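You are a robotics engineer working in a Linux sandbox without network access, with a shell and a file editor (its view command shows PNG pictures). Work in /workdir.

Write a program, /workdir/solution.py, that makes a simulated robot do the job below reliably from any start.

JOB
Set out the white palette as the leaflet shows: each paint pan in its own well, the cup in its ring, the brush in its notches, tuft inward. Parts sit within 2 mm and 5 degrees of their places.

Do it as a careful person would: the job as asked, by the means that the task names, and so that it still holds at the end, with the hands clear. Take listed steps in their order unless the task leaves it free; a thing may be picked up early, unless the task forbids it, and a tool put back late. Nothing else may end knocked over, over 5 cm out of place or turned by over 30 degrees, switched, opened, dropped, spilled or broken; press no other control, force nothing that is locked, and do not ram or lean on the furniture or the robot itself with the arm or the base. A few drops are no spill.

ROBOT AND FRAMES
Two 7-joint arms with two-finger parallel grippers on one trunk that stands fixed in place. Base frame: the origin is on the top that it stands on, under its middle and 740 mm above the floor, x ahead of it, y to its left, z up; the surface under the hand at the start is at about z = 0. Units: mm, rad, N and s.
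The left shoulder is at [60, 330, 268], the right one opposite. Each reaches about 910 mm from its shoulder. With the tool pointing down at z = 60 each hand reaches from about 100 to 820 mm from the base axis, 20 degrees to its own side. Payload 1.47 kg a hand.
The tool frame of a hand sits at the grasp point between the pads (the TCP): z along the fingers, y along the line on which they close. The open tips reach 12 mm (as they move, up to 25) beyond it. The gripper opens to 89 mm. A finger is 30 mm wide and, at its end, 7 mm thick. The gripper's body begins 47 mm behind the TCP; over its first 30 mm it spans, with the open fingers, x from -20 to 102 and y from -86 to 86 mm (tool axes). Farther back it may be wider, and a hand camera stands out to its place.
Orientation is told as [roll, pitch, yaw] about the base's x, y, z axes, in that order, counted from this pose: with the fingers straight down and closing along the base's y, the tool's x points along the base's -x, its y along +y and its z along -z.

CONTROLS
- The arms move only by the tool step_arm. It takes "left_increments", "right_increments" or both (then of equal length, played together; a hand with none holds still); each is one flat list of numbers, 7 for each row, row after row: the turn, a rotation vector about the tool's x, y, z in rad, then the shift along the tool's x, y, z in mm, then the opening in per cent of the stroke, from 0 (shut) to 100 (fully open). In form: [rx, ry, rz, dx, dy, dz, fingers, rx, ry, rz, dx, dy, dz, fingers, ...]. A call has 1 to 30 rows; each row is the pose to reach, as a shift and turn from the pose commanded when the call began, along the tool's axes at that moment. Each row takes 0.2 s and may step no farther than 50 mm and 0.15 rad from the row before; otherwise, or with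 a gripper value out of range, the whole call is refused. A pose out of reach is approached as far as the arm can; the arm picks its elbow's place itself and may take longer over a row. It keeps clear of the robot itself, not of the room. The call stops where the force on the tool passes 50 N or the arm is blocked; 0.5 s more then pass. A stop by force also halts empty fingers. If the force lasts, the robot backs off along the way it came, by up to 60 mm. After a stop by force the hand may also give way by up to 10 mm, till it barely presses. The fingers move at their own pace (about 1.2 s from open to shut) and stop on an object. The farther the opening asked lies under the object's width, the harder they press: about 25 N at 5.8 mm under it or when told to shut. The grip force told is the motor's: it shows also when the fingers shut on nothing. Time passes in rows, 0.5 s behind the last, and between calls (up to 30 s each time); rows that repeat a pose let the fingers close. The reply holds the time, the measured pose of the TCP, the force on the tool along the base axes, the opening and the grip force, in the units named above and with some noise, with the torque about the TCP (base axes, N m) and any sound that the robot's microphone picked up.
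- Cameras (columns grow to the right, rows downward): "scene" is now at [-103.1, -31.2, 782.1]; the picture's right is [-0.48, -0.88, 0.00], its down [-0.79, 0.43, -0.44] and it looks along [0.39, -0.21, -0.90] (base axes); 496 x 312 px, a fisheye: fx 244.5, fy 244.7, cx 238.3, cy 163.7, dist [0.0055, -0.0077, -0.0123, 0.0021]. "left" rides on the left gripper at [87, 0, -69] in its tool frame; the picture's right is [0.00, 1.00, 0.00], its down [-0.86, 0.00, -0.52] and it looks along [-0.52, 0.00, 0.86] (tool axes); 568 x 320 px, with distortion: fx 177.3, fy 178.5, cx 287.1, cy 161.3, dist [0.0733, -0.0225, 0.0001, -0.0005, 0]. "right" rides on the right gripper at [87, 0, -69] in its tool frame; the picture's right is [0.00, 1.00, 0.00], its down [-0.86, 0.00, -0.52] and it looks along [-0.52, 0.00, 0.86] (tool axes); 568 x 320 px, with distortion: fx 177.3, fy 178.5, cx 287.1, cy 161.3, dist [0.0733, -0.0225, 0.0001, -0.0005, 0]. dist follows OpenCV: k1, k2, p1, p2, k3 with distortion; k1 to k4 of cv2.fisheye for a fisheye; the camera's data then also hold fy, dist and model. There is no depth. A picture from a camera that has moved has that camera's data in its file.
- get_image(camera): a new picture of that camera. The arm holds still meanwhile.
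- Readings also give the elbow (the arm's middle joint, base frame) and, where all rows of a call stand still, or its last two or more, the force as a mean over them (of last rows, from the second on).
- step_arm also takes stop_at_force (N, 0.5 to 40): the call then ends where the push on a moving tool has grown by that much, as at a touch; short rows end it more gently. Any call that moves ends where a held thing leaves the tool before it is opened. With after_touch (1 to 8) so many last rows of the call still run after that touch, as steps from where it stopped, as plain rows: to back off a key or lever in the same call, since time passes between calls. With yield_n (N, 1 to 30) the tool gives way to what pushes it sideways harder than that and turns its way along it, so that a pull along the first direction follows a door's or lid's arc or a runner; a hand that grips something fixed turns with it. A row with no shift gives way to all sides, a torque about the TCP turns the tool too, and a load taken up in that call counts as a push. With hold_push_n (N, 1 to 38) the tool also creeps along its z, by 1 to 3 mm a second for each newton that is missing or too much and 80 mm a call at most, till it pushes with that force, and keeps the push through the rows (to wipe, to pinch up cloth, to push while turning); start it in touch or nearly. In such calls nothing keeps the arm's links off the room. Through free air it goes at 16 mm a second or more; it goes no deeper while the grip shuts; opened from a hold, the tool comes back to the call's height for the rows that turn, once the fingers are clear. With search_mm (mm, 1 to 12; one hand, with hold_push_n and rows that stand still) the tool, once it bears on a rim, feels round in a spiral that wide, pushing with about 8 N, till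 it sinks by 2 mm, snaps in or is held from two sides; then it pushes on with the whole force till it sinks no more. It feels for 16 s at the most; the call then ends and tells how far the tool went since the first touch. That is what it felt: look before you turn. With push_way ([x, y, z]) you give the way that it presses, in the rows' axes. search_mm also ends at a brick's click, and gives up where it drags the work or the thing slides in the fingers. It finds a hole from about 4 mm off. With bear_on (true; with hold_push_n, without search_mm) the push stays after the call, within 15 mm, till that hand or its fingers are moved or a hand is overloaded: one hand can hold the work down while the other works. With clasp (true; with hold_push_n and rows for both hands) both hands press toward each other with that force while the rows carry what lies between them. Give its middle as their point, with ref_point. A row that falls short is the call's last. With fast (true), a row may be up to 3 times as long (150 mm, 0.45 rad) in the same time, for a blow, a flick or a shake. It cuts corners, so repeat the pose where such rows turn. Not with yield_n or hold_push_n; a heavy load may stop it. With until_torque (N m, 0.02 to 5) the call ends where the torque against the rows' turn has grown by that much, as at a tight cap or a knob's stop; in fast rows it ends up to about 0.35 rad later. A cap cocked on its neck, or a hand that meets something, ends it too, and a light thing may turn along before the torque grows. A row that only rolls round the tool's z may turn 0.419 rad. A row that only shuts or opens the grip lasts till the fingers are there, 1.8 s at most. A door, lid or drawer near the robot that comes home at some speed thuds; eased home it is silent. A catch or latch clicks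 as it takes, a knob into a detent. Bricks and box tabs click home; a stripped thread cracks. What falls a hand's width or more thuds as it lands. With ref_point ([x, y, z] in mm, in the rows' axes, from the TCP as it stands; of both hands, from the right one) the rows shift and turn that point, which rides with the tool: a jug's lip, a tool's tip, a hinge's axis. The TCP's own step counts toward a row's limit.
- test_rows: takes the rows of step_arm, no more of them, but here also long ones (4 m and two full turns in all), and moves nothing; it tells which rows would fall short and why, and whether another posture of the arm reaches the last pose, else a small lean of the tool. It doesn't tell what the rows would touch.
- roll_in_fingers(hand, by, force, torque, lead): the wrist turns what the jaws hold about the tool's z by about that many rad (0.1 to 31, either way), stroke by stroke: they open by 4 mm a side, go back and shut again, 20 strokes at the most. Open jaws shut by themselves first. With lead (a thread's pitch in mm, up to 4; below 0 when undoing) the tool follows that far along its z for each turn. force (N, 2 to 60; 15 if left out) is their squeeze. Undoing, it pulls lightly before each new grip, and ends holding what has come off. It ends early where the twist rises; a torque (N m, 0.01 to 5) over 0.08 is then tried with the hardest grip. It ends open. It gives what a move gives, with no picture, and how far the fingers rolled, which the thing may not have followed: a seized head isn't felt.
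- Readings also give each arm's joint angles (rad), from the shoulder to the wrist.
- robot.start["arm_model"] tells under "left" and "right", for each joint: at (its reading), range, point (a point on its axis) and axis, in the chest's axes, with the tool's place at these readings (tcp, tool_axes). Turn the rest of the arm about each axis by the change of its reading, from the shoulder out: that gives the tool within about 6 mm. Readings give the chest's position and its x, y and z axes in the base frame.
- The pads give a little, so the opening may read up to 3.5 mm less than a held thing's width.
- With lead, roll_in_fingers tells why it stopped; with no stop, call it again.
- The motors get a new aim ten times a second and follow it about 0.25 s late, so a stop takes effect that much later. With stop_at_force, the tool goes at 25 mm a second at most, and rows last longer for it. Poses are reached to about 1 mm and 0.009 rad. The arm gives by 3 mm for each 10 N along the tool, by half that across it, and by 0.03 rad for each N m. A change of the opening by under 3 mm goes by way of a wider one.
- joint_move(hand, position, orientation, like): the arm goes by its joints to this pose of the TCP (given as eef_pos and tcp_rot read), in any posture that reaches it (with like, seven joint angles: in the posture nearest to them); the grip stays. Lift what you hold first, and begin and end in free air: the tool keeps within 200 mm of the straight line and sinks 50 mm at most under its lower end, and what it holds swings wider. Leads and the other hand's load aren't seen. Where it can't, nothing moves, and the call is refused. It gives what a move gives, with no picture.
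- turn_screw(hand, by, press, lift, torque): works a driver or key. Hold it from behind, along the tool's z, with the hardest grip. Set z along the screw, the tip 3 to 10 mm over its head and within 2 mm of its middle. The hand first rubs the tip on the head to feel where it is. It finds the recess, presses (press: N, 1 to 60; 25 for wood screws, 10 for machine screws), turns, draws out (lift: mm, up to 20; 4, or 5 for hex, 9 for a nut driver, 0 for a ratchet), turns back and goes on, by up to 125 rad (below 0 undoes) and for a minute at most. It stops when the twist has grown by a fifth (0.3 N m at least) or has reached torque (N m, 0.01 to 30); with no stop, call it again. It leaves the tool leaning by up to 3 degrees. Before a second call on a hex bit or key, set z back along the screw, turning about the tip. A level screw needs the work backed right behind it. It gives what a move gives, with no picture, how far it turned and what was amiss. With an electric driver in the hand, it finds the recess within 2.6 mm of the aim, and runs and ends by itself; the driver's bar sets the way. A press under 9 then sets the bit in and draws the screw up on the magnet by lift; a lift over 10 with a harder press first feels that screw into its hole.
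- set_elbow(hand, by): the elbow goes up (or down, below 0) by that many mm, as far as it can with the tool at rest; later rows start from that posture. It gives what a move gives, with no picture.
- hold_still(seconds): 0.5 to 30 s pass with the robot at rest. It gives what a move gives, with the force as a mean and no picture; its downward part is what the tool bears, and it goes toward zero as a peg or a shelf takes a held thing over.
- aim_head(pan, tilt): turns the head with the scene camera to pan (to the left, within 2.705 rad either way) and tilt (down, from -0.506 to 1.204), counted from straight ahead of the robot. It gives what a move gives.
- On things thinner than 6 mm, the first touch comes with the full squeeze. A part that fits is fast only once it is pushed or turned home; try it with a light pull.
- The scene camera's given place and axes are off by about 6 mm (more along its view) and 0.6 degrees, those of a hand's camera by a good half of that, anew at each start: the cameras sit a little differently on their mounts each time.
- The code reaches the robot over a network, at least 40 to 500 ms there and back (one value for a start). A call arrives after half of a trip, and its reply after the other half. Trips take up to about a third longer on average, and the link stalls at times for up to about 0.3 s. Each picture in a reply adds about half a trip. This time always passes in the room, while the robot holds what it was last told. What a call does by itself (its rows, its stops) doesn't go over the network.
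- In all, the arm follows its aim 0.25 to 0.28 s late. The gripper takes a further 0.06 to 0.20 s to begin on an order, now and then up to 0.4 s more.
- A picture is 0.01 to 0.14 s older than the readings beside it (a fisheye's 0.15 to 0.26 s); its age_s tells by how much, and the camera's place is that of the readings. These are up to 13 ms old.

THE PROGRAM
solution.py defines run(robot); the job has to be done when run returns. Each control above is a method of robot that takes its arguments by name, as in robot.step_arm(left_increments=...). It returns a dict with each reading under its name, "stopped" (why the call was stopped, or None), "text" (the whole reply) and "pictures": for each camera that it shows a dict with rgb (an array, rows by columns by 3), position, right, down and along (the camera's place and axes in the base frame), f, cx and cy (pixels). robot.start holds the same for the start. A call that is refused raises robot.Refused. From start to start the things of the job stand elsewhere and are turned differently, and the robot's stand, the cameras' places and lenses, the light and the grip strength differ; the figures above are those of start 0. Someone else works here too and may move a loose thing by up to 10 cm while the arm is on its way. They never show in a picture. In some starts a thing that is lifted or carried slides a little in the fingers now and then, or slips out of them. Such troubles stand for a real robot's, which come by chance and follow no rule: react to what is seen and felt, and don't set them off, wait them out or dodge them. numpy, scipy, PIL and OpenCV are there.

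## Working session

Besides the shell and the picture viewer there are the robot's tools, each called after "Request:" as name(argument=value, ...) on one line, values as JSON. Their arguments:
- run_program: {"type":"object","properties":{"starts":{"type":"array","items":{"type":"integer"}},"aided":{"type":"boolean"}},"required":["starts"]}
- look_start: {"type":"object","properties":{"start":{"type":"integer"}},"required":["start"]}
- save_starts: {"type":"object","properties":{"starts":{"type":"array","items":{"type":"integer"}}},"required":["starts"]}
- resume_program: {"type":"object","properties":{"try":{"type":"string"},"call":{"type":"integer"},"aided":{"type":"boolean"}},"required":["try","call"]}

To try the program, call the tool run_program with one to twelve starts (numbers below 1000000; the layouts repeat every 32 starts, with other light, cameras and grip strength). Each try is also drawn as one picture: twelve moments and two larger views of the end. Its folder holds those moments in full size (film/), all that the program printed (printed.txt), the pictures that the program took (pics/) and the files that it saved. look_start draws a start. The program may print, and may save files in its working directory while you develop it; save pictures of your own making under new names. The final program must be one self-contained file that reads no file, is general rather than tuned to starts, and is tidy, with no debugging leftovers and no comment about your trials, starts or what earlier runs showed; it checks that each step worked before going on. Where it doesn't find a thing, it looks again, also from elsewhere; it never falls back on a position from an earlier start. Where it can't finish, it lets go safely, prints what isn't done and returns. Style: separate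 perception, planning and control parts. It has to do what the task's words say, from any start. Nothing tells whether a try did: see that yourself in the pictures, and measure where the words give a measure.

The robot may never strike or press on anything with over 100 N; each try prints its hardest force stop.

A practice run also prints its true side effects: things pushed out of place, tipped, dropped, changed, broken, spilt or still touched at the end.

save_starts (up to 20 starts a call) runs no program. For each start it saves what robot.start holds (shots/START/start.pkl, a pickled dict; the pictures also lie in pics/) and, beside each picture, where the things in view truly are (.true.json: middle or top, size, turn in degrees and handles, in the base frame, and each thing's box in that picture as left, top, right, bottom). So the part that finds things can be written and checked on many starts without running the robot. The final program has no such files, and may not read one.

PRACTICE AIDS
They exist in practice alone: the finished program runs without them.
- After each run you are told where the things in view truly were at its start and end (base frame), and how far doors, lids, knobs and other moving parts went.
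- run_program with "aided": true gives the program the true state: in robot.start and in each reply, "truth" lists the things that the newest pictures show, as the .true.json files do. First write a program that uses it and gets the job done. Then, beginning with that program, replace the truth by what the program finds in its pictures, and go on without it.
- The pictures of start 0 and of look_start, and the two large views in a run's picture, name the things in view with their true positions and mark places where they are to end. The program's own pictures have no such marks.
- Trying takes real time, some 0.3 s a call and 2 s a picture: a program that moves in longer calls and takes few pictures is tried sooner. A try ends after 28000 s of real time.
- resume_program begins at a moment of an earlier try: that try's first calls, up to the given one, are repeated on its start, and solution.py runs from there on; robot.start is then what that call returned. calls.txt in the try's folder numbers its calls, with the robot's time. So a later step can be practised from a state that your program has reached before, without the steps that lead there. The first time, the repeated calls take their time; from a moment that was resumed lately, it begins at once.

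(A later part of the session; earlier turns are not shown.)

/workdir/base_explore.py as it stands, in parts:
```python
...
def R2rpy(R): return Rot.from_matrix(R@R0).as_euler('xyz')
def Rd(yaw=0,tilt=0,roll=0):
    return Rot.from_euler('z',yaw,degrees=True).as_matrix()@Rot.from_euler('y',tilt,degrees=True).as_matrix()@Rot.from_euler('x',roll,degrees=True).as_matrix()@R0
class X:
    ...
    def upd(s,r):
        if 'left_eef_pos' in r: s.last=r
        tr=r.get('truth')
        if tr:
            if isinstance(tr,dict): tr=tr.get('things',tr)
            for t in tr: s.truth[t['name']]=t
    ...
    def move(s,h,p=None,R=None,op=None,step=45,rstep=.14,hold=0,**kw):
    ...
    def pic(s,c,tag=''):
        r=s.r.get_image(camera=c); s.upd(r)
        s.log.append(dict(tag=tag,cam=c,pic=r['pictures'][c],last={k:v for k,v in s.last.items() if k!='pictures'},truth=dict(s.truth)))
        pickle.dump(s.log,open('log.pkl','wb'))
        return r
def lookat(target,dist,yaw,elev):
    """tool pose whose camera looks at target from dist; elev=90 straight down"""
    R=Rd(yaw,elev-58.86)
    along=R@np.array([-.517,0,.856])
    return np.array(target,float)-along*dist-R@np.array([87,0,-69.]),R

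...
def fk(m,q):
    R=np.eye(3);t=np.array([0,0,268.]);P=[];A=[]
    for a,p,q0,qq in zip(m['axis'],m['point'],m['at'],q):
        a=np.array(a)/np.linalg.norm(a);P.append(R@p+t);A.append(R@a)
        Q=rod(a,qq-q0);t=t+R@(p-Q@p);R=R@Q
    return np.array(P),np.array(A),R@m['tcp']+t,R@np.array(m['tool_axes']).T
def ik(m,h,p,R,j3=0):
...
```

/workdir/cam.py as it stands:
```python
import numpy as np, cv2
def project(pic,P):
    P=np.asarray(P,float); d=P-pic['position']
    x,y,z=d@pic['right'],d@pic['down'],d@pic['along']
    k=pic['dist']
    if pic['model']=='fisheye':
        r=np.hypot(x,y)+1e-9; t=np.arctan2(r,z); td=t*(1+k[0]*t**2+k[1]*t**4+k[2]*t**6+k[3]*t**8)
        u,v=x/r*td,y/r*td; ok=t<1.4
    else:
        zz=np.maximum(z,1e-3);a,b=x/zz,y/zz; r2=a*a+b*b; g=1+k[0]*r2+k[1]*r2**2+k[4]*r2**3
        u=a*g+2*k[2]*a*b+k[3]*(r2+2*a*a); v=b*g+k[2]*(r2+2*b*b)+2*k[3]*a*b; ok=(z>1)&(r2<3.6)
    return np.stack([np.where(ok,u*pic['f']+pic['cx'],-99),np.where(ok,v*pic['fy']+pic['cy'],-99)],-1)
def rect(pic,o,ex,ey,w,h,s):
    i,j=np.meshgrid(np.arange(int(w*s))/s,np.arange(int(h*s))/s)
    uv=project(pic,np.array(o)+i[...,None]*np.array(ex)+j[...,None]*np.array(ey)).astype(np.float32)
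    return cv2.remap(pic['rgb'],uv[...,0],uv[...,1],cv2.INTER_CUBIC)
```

View /workdir/v/a.png

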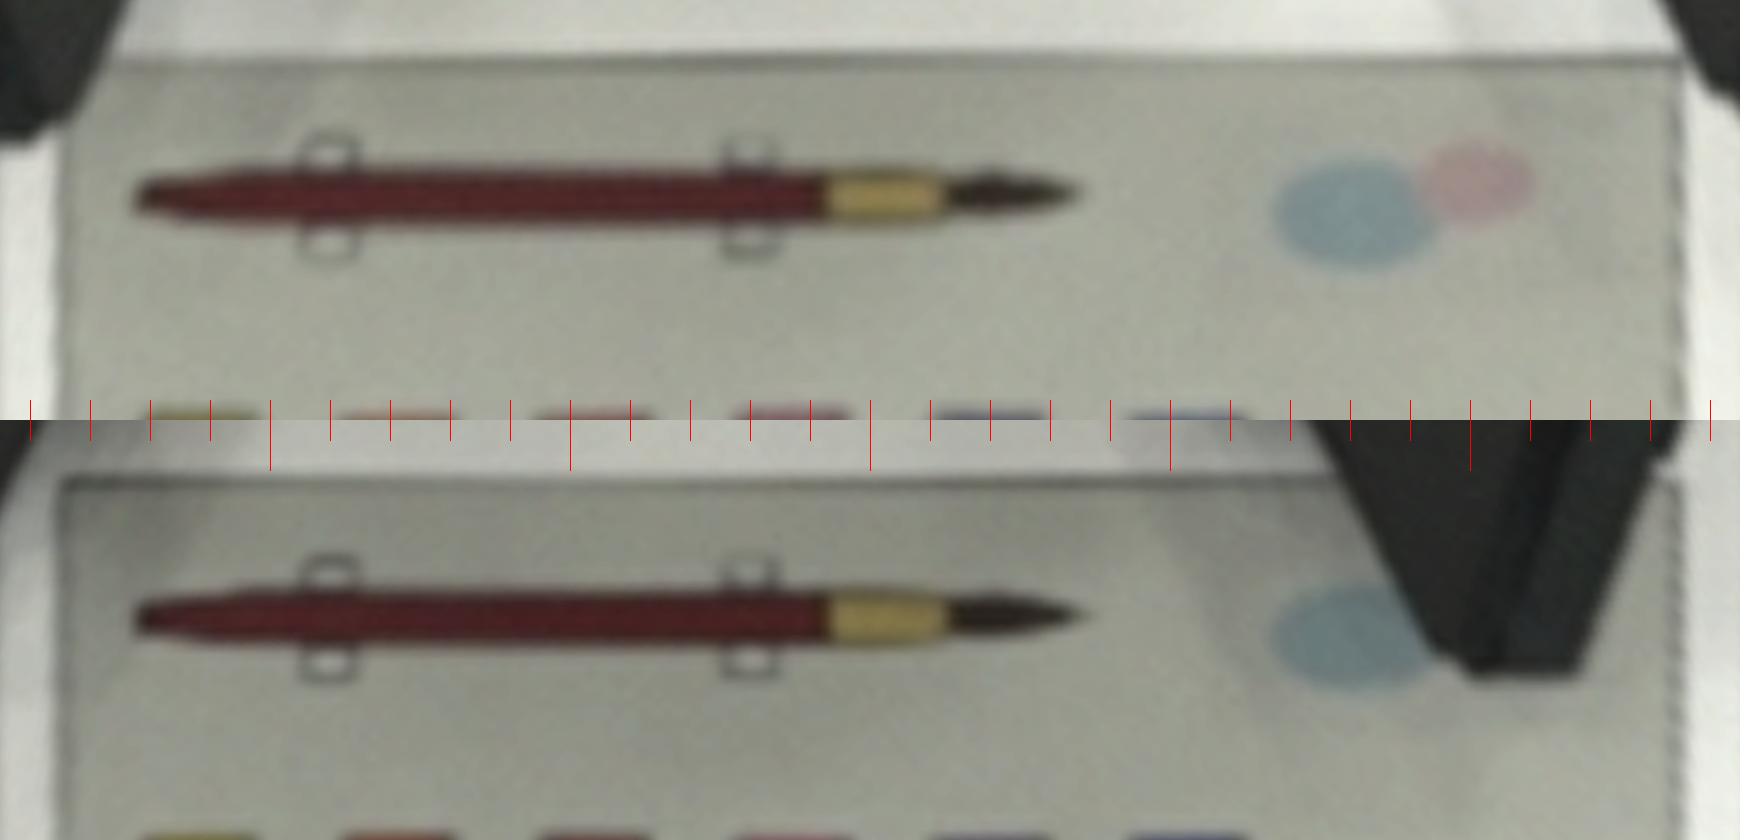

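```bash
cd /workdir; cat >> base_explore.py <<'E'
def Jm(x,h,p,R,j3=0):
    M=x.r.start['arm_model'];p=np.array(p,float);q=ik(M[h],h,p,R,j3)
    r=x.r.joint_move(hand=h,position=list(map(float,p)),orientation=list(map(float,R2rpy(R))),like=list(map(float,q)))
    x.upd(r);x.cmd[h]=(p,R);print('JM',h,p.round(),np.round(r[h+'_joint angles'],2),r['clock'],r['stopped'],r[h+'_gripper_width']);return r
def tipd(w): return np.interp(w,[0,8,19.7,29.8,35.9,44.9,62.2,88.6],[24.6,25.1,25.3,24.9,24.6,23.7,20.8,12.3])
def gpose(c,zt,yaw,tilt,w):
    R=Rd(yaw,tilt)
    if tilt==0: return np.array([c[0],c[1],zt+tipd(w)]),R
    s=-np.sign(R[2,0]);low=R@np.array([15*s,0,tipd(w)]);d=R[:,0]*s;d[2]=0;d/=np.linalg.norm(d)
    return np.array([c[0],c[1],zt-.7])+3.4*d-low,R
E
cat base_explore.py > solution.py; cat >> solution.py <<'E'
def run(robot):
    x=X(robot)
    x.move('left',[380,72,320])
    Jm(x,'right',[380,-330,350],Rd(90))
    Jm(x,'left',[330,72,200],Rd(0))
    def pal(q):
        t=x.truth['watercolour palette'];c=np.array(t['centre'],float);a=t['yaw']
        if abs(c[0]-271)+abs(c[1]+3)<1.5:c=np.array([270,-2.2,0]);a=-91.27
        else: print('PALETTE MOVED',t)
        return (c+Rot.from_euler('z',a,degrees=True).as_matrix()@[*q,0])[:2],a
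    U=np.array([0,0,1.])
    def job(h,nm,c,yaw,tilt,w,zt,q,dyaw,rise,grip):
        x.move(h,op=(w+14)/.89,hold=6)
        p,R=gpose(c,zt,yaw,tilt,w)
        Jm(x,h,p+95*U,R);x.pic(h,nm+' hover')
        x.move(h,p+18*U,step=20,hold=1);x.pic(h,nm+' low')
        x.move(h,p,step=5,hold=1,stop_at_force=5)
        x.move(h,op=grip,hold=4);x.pic(h,nm+' grasp')
        x.move(h,p+70*U,step=15);x.pic(h,nm+' lift')
        c2,a=pal(q);p,R=gpose(c2,zt+rise,a+dyaw,tilt,w)
        Jm(x,h,p+60*U,R);x.pic(h,nm+' over')
        c2,a=pal(q);p,R=gpose(c2,zt+rise,a+dyaw,tilt,w)
        x.move(h,p+12*U,step=15,hold=1);x.pic(h,nm+' near')
        x.move(h,p+2*U,step=3,hold=1,stop_at_force=3)
        r=x.move(h,p-14*U,step=1,stop_at_force=3);print('SEAT',nm,(np.array(r[h+'_eef_pos'])-p).round(1));x.pic(h,nm+' seat')
        x.move(h,op=(w+6)/.89,hold=3)
        x.move(h,p+30*U,step=10);x.pic(h,nm+' done')
        x.move(h,p+80*U)
    T=lambda n:x.truth[n]
    t=T('yellow paint pan');job('left','yellow',t['centre'],t['yaw']+90,0,19,5.5,[-112,0],90,16,0)
    t=T('beige paint pan');job('left','beige',t['centre'],t['yaw'],0,30,5.5,[-46,-50],180,16,0)
    t=T('orange paint pan');job('left','orange',t['centre'],t['yaw']+90,25,19,5.5,[-79,0],90,16,0)
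    t=T('pink paint pan');job('left','pink',t['centre'],t['yaw'],-25,30,5.5,[-13,0],180,16,0)
    t=T('small water cup');job('left','cup',t['centre'],45,0,40,17,[103,-25],135,24,0)
    Jm(x,'left',[380,330,350],Rd(90))
    t=T('watercolour brush');a=np.radians(t['yaw']);c=np.array(t['centre'][:2])-12*np.array([-np.sin(a),np.cos(a)])
    Jm(x,'right',[380,-330,200],Rd(100))
    job('right','brush',c,t['yaw']+90,0,9,8,[-55,52],0,17,0)
    p,R=lookat([270,0,15],200,180,90);Jm(x,'right',p,R);x.pic('right','end')
    print('.'*3000)
E
```

```text
(no output)
```

Request:
run_program(starts=[0], aided=true)

```text
start 0: the program ran to its end; ended at 199 s after 133 calls; force stops 0; side effects: none; picture: runs/007_start0/film.png
truly, at the start (base frame, mm): watercolour palette middle [271.0, -3.0, 15.0], turned -91.0 degrees; yellow paint pan middle [401.0, 50.0, 6.0], turned -28.0 degrees; orange paint pan middle [350.0, 256.0, 6.0], turned -49.0 degrees; red paint pan middle [127.0, -70.0, 6.0], turned 164.0 degrees; pink paint pan middle [275.0, 256.0, 6.0], turned 58.0 degrees; purple paint pan middle [86.0, -130.0, 6.0], turned 52.0 degrees; blue paint pan middle [333.0, -418.0, 6.0], turned -3.0 degrees; green paint pan middle [147.0, -149.0, 6.0], turned -63.0 degrees; beige paint pan middle [397.0, 125.0, 6.0], turned 175.0 degrees; brown paint pan middle [152.0, 232.0, 6.0], turned 166.0 degrees; grey paint pan middle [472.0, 295.0, 6.0], turned -125.0 degrees; black paint pan middle [320.0, -243.0, 6.0], turned -81.0 degrees; small water cup middle [383.0, 198.0, 17.0], turned -172.0 degrees; watercolour brush middle [394.0, -268.0, 15.0], turned 13.0 degrees; palette leaflet middle [577.0, 7.0, 133.0], turned -91.0 degrees; easel mast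 middle [360.0, -480.0, 6.0], turned 0.0 degrees
truly, at the end (base frame, mm): watercolour palette middle [271.0, -3.0, 15.0], turned -91.0 degrees; yellow paint pan middle [432.0, -29.0, 6.0], turned -33.0 degrees; orange paint pan middle [272.0, 77.0, 18.0], turned -91.0 degrees; red paint pan middle [127.0, -70.0, 6.0], turned 164.0 degrees; pink paint pan middle [270.0, 11.0, 18.0], turned 89.0 degrees; purple paint pan middle [86.0, -130.0, 6.0], turned 52.0 degrees; teal paint pan middle [246.0, -388.0, 6.0], turned 153.0 degrees; green paint pan middle [147.0, -149.0, 6.0], turned -63.0 degrees; beige paint pan middle [221.0, 45.0, 18.0], turned 89.0 degrees; brown paint pan middle [152.0, 232.0, 6.0], turned 166.0 degrees; grey paint pan middle [472.0, 295.0, 6.0], turned -125.0 degrees; black paint pan middle [320.0, -243.0, 6.0], turned -81.0 degrees; small water cup middle [242.0, -105.0, 33.0], turned -173.0 degrees; watercolour brush middle [323.0, 40.0, 28.0], turned 179.0 degrees; palette leaflet middle [577.0, 7.0, 133.0], turned -91.0 degrees; brush rest middle [397.0, -283.0, 9.0], turned -77.0 degrees
........................................................................................................................................................................................................................................................................................................................................................................................................................................................................................................................................................................................................................................................................................................................................................................................................................................................................................................................................................................................................................................................................................................................................................................................................................................................................................................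...........................................................................................................................................................................................................................................................................................................................................................................................................................................................................................................................................................................................................................................................................................................................................................................................................................................................................................................................................................................................................................................................................................................................................................................................................................................................................................
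```

```bash
cd /workdir; grep -v '^\.\.\.' runs/007_start0/printed.txt | sed 's/ q \[[^]]*\]//; s/\] \[[^]]*\] F/] F/' | grep -B2 -E "SEAT|MOVED" | cut -c1-150
cat > logm.py <<'E'
import pickle,sys,cv2,numpy as np
def sheet(L,out,cols=5,box=(187,387,130,320),s=2):
    ims=[]
    for l in L:
        im=cv2.resize(l['pic']['rgb'][box[2]:box[3],box[0]:box[1],::-1],None,fx=s,fy=s,interpolation=cv2.INTER_CUBIC)
        cv2.putText(im,l['tag'],(4,14),0,.55,(0,255,255),1);ims.append(im)
    while len(ims)%cols: ims.append(ims[0]*0)
    cv2.imwrite(out,np.vstack([np.hstack(ims[i:i+cols]) for i in range(0,len(ims),cols)]))
if __name__=='__main__':
    L=pickle.load(open(sys.argv[1],'rb'))
    sheet([l for l in L if l['tag'].split()[-1] in sys.argv[3:]],sys.argv[2],len(sys.argv[3:]),(212,362,160,300),2.2)
E
python3 logm.py runs/007_start0/log.pkl v/a.png low grasp lift near seat done
```

```text
left -> [272.5 109.8  48.8] err [ 0.5  0.5 -0.2] F [-0.3, 0.2, 0.5] w 0.2 20.4 t 27.3 
left -> [272.5 109.8  32.8] err [ 0.5 -0.3  3.5] F [-0.6, -0.4, -0.3] w 0.2 19.1 t 31.0 stopped in row 14 (left hand): the force on the tool changed b
SEAT yellow [  0.5  -0.3 -10.5]
--
left -> [221.   44.9  48.4] err [ 0.3  0.3 -0.2] F [-0.3, 0.0, 0.7] w 29.9 24.6 t 60.0 
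left -> [221.   44.9  32.4] err [-0.  -0.3  9.9] F [0.4, -1.0, 1.5] w 29.9 24.4 t 62.4 stopped in row 8 (left hand): the force on the tool changed by 
SEAT beige [-0.  -0.3 -4.1]
--
left -> [272.2  76.8  52.1] err [-0.  -0.8 -1.1] F [-0.9, 0.3, -0.9] w 18.8 24.7 t 89.8 
left -> [272.2  76.8  36.1] err [-0.1 -0.3  9.8] F [-0.5, 0.3, 0.1] w 18.8 24.8 t 92.1 stopped in row 8 (left hand): the force on the tool changed by 
SEAT orange [-0.1 -0.3 -4.2]
--
left -> [270.3  10.5  51.7] err [ 0.4  0.6 -0.7] F [-0.1, 1.6, -0.4] w 30.2 24.9 t 119.1 
left -> [270.3  10.5  35.7] err [ 0.2 -0.6 10.3] F [-0.5, -0.6, 1.4] w 30.2 25.0 t 121.3 stopped in row 7 (left hand): the force on the tool changed b
SEAT pink [ 0.2 -0.6 -3.7]
--
left -> [ 242.7 -104.6   67.2] err [-0.3 -0.9  0.5] F [0.1, -0.3, -0.2] w 39.9 25.1 t 150.4 
left -> [ 242.7 -104.6   51.2] err [-0.8 -0.5  5.2] F [-0.8, -0.1, 1.0] w 39.9 24.6 t 154.0 stopped in row 13 (left hand): the force on the tool chang
SEAT cup [-0.8 -0.5 -8.8]
--
right -> [323.2  51.6  52.1] err [-0.1  0.7 -0.5] F [-0.2, -0.5, -0.5] w 8.4 24.8 t 186.1 
right -> [323.2  51.6  36.1] err [0.1 0.2 9.4] F [-0.9, -0.4, -0.3] w 8.4 25.6 t 188.8 stopped in row 9 (right hand): the force on the tool changed by
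SEAT brush [ 0.1  0.2 -4.6]
```

View /workdir/v/a.png

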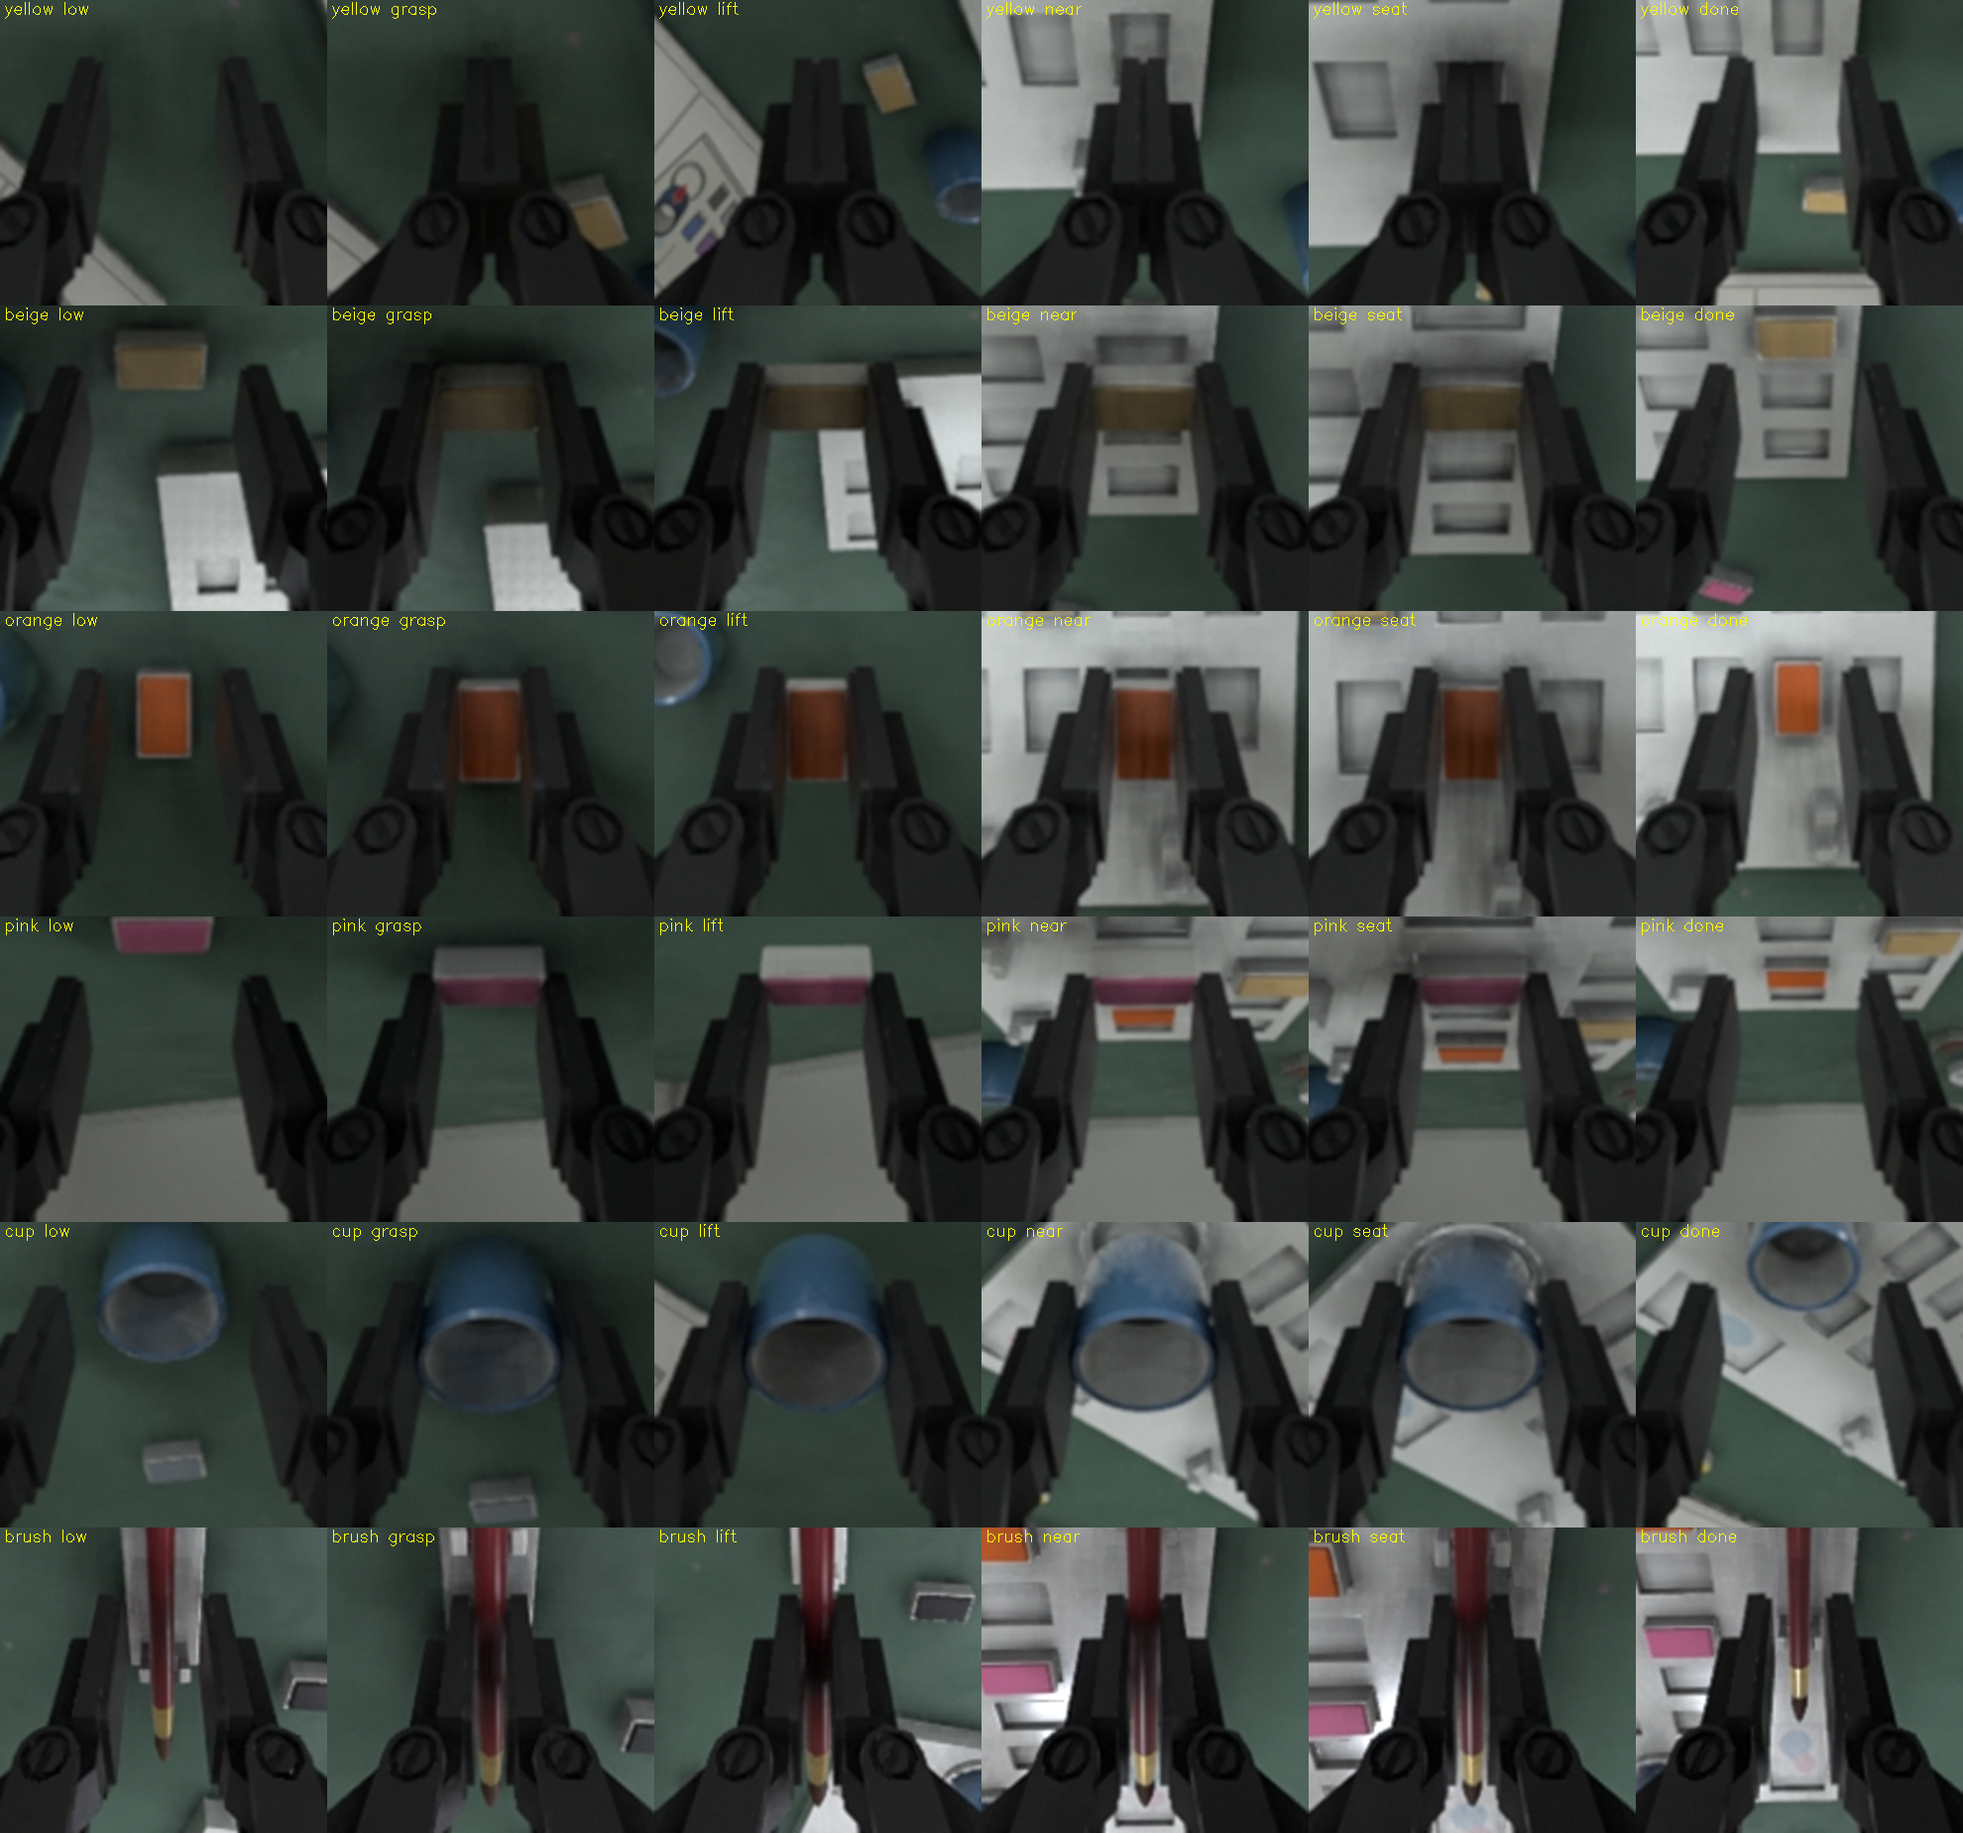

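```bash
cd /workdir; cat > sph.py <<'E'
import pickle,numpy as np,cv2
from base_explore import *
from cam import project
d=pickle.load(open('shots/0/start.pkl','rb'));M=d['arm_model']
def spheres(h,q,w):
    P,A,t,R=fk(M[h],q);s=1 if h=='left' else -1
    S,E0,E,W,F=P[1],P[2],P[3],P[4],P[6];a2,a4,a6=A[1]*s,A[3]*s,A[5]*s
    up=(E0-S)/293;fo=A[4]*-s;fo*=np.sign(fo@(W-E));F0=W-342.5*fo
    o=[(S-[0,0,220],62),(S-[0,0,150],62),(S-[0,0,75],62),(S+a2*5,62),(S-a2*62,58),(S+up*70-a2*45,55),(S+up*140,55),(S+up*210,50),
       (E-a4*0,55),(E+a4*55,50),(F0+fo*60+a4*35,48),(F0+fo*120,48),(F0+fo*180,46),(F0+fo*240,44),(W-fo*45-a6*20,38),(W-a6*35,42),(W+a6*30,42),
       (F-R[:,2]*95,45),(F-R[:,2]*45,45),(F,45)]
    for y in(-1,1): o+=[(t+R@[0,y*20,-105],40),(t+R@[0,y*(w/2+20),-50],22),(t+R@[0,y*(w/2+8),-15],16)]
    o+=[(t+R@[87,0,-72],22),(t+R@[55,0,-100],15)]
    return o
L=pickle.load(open('runs/006_start0/log.pkl','rb'));ims=[]
for l in [L[0],L[2],L[4],L[5]]:
    p=l['pic'];im=cv2.resize(p['rgb'][...,::-1],None,fx=2,fy=2,interpolation=cv2.INTER_CUBIC)
    for h in('left','right'):
        for c,r in spheres(h,l['last'][h+'_joint angles'],89):
            v=c-p['position'];v/=np.linalg.norm(v);a=np.cross(v,[0,1,.1]);a/=np.linalg.norm(a);b=np.cross(v,a);t=np.linspace(0,6.3,30)[:,None]
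            uv=project(p,c+r*(np.cos(t)*a+np.sin(t)*b))
            cv2.polylines(im,[np.int32(uv*2+.5)],1,(0,0,255),1)
    for z in(0,100,200,268,400,500):
        t=np.linspace(0,6.3,30);uv=project(p,np.c_[40*np.cos(t),40*np.sin(t),0*t+z]);cv2.polylines(im,[np.int32(uv*2+.5)],1,(0,255,255),1)
    ims.append(im)
cv2.imwrite('v/a.png',np.vstack([np.hstack(ims[:2]),np.hstack(ims[2:])]))
E
python3 sph.py
```

```text
(no output)
```

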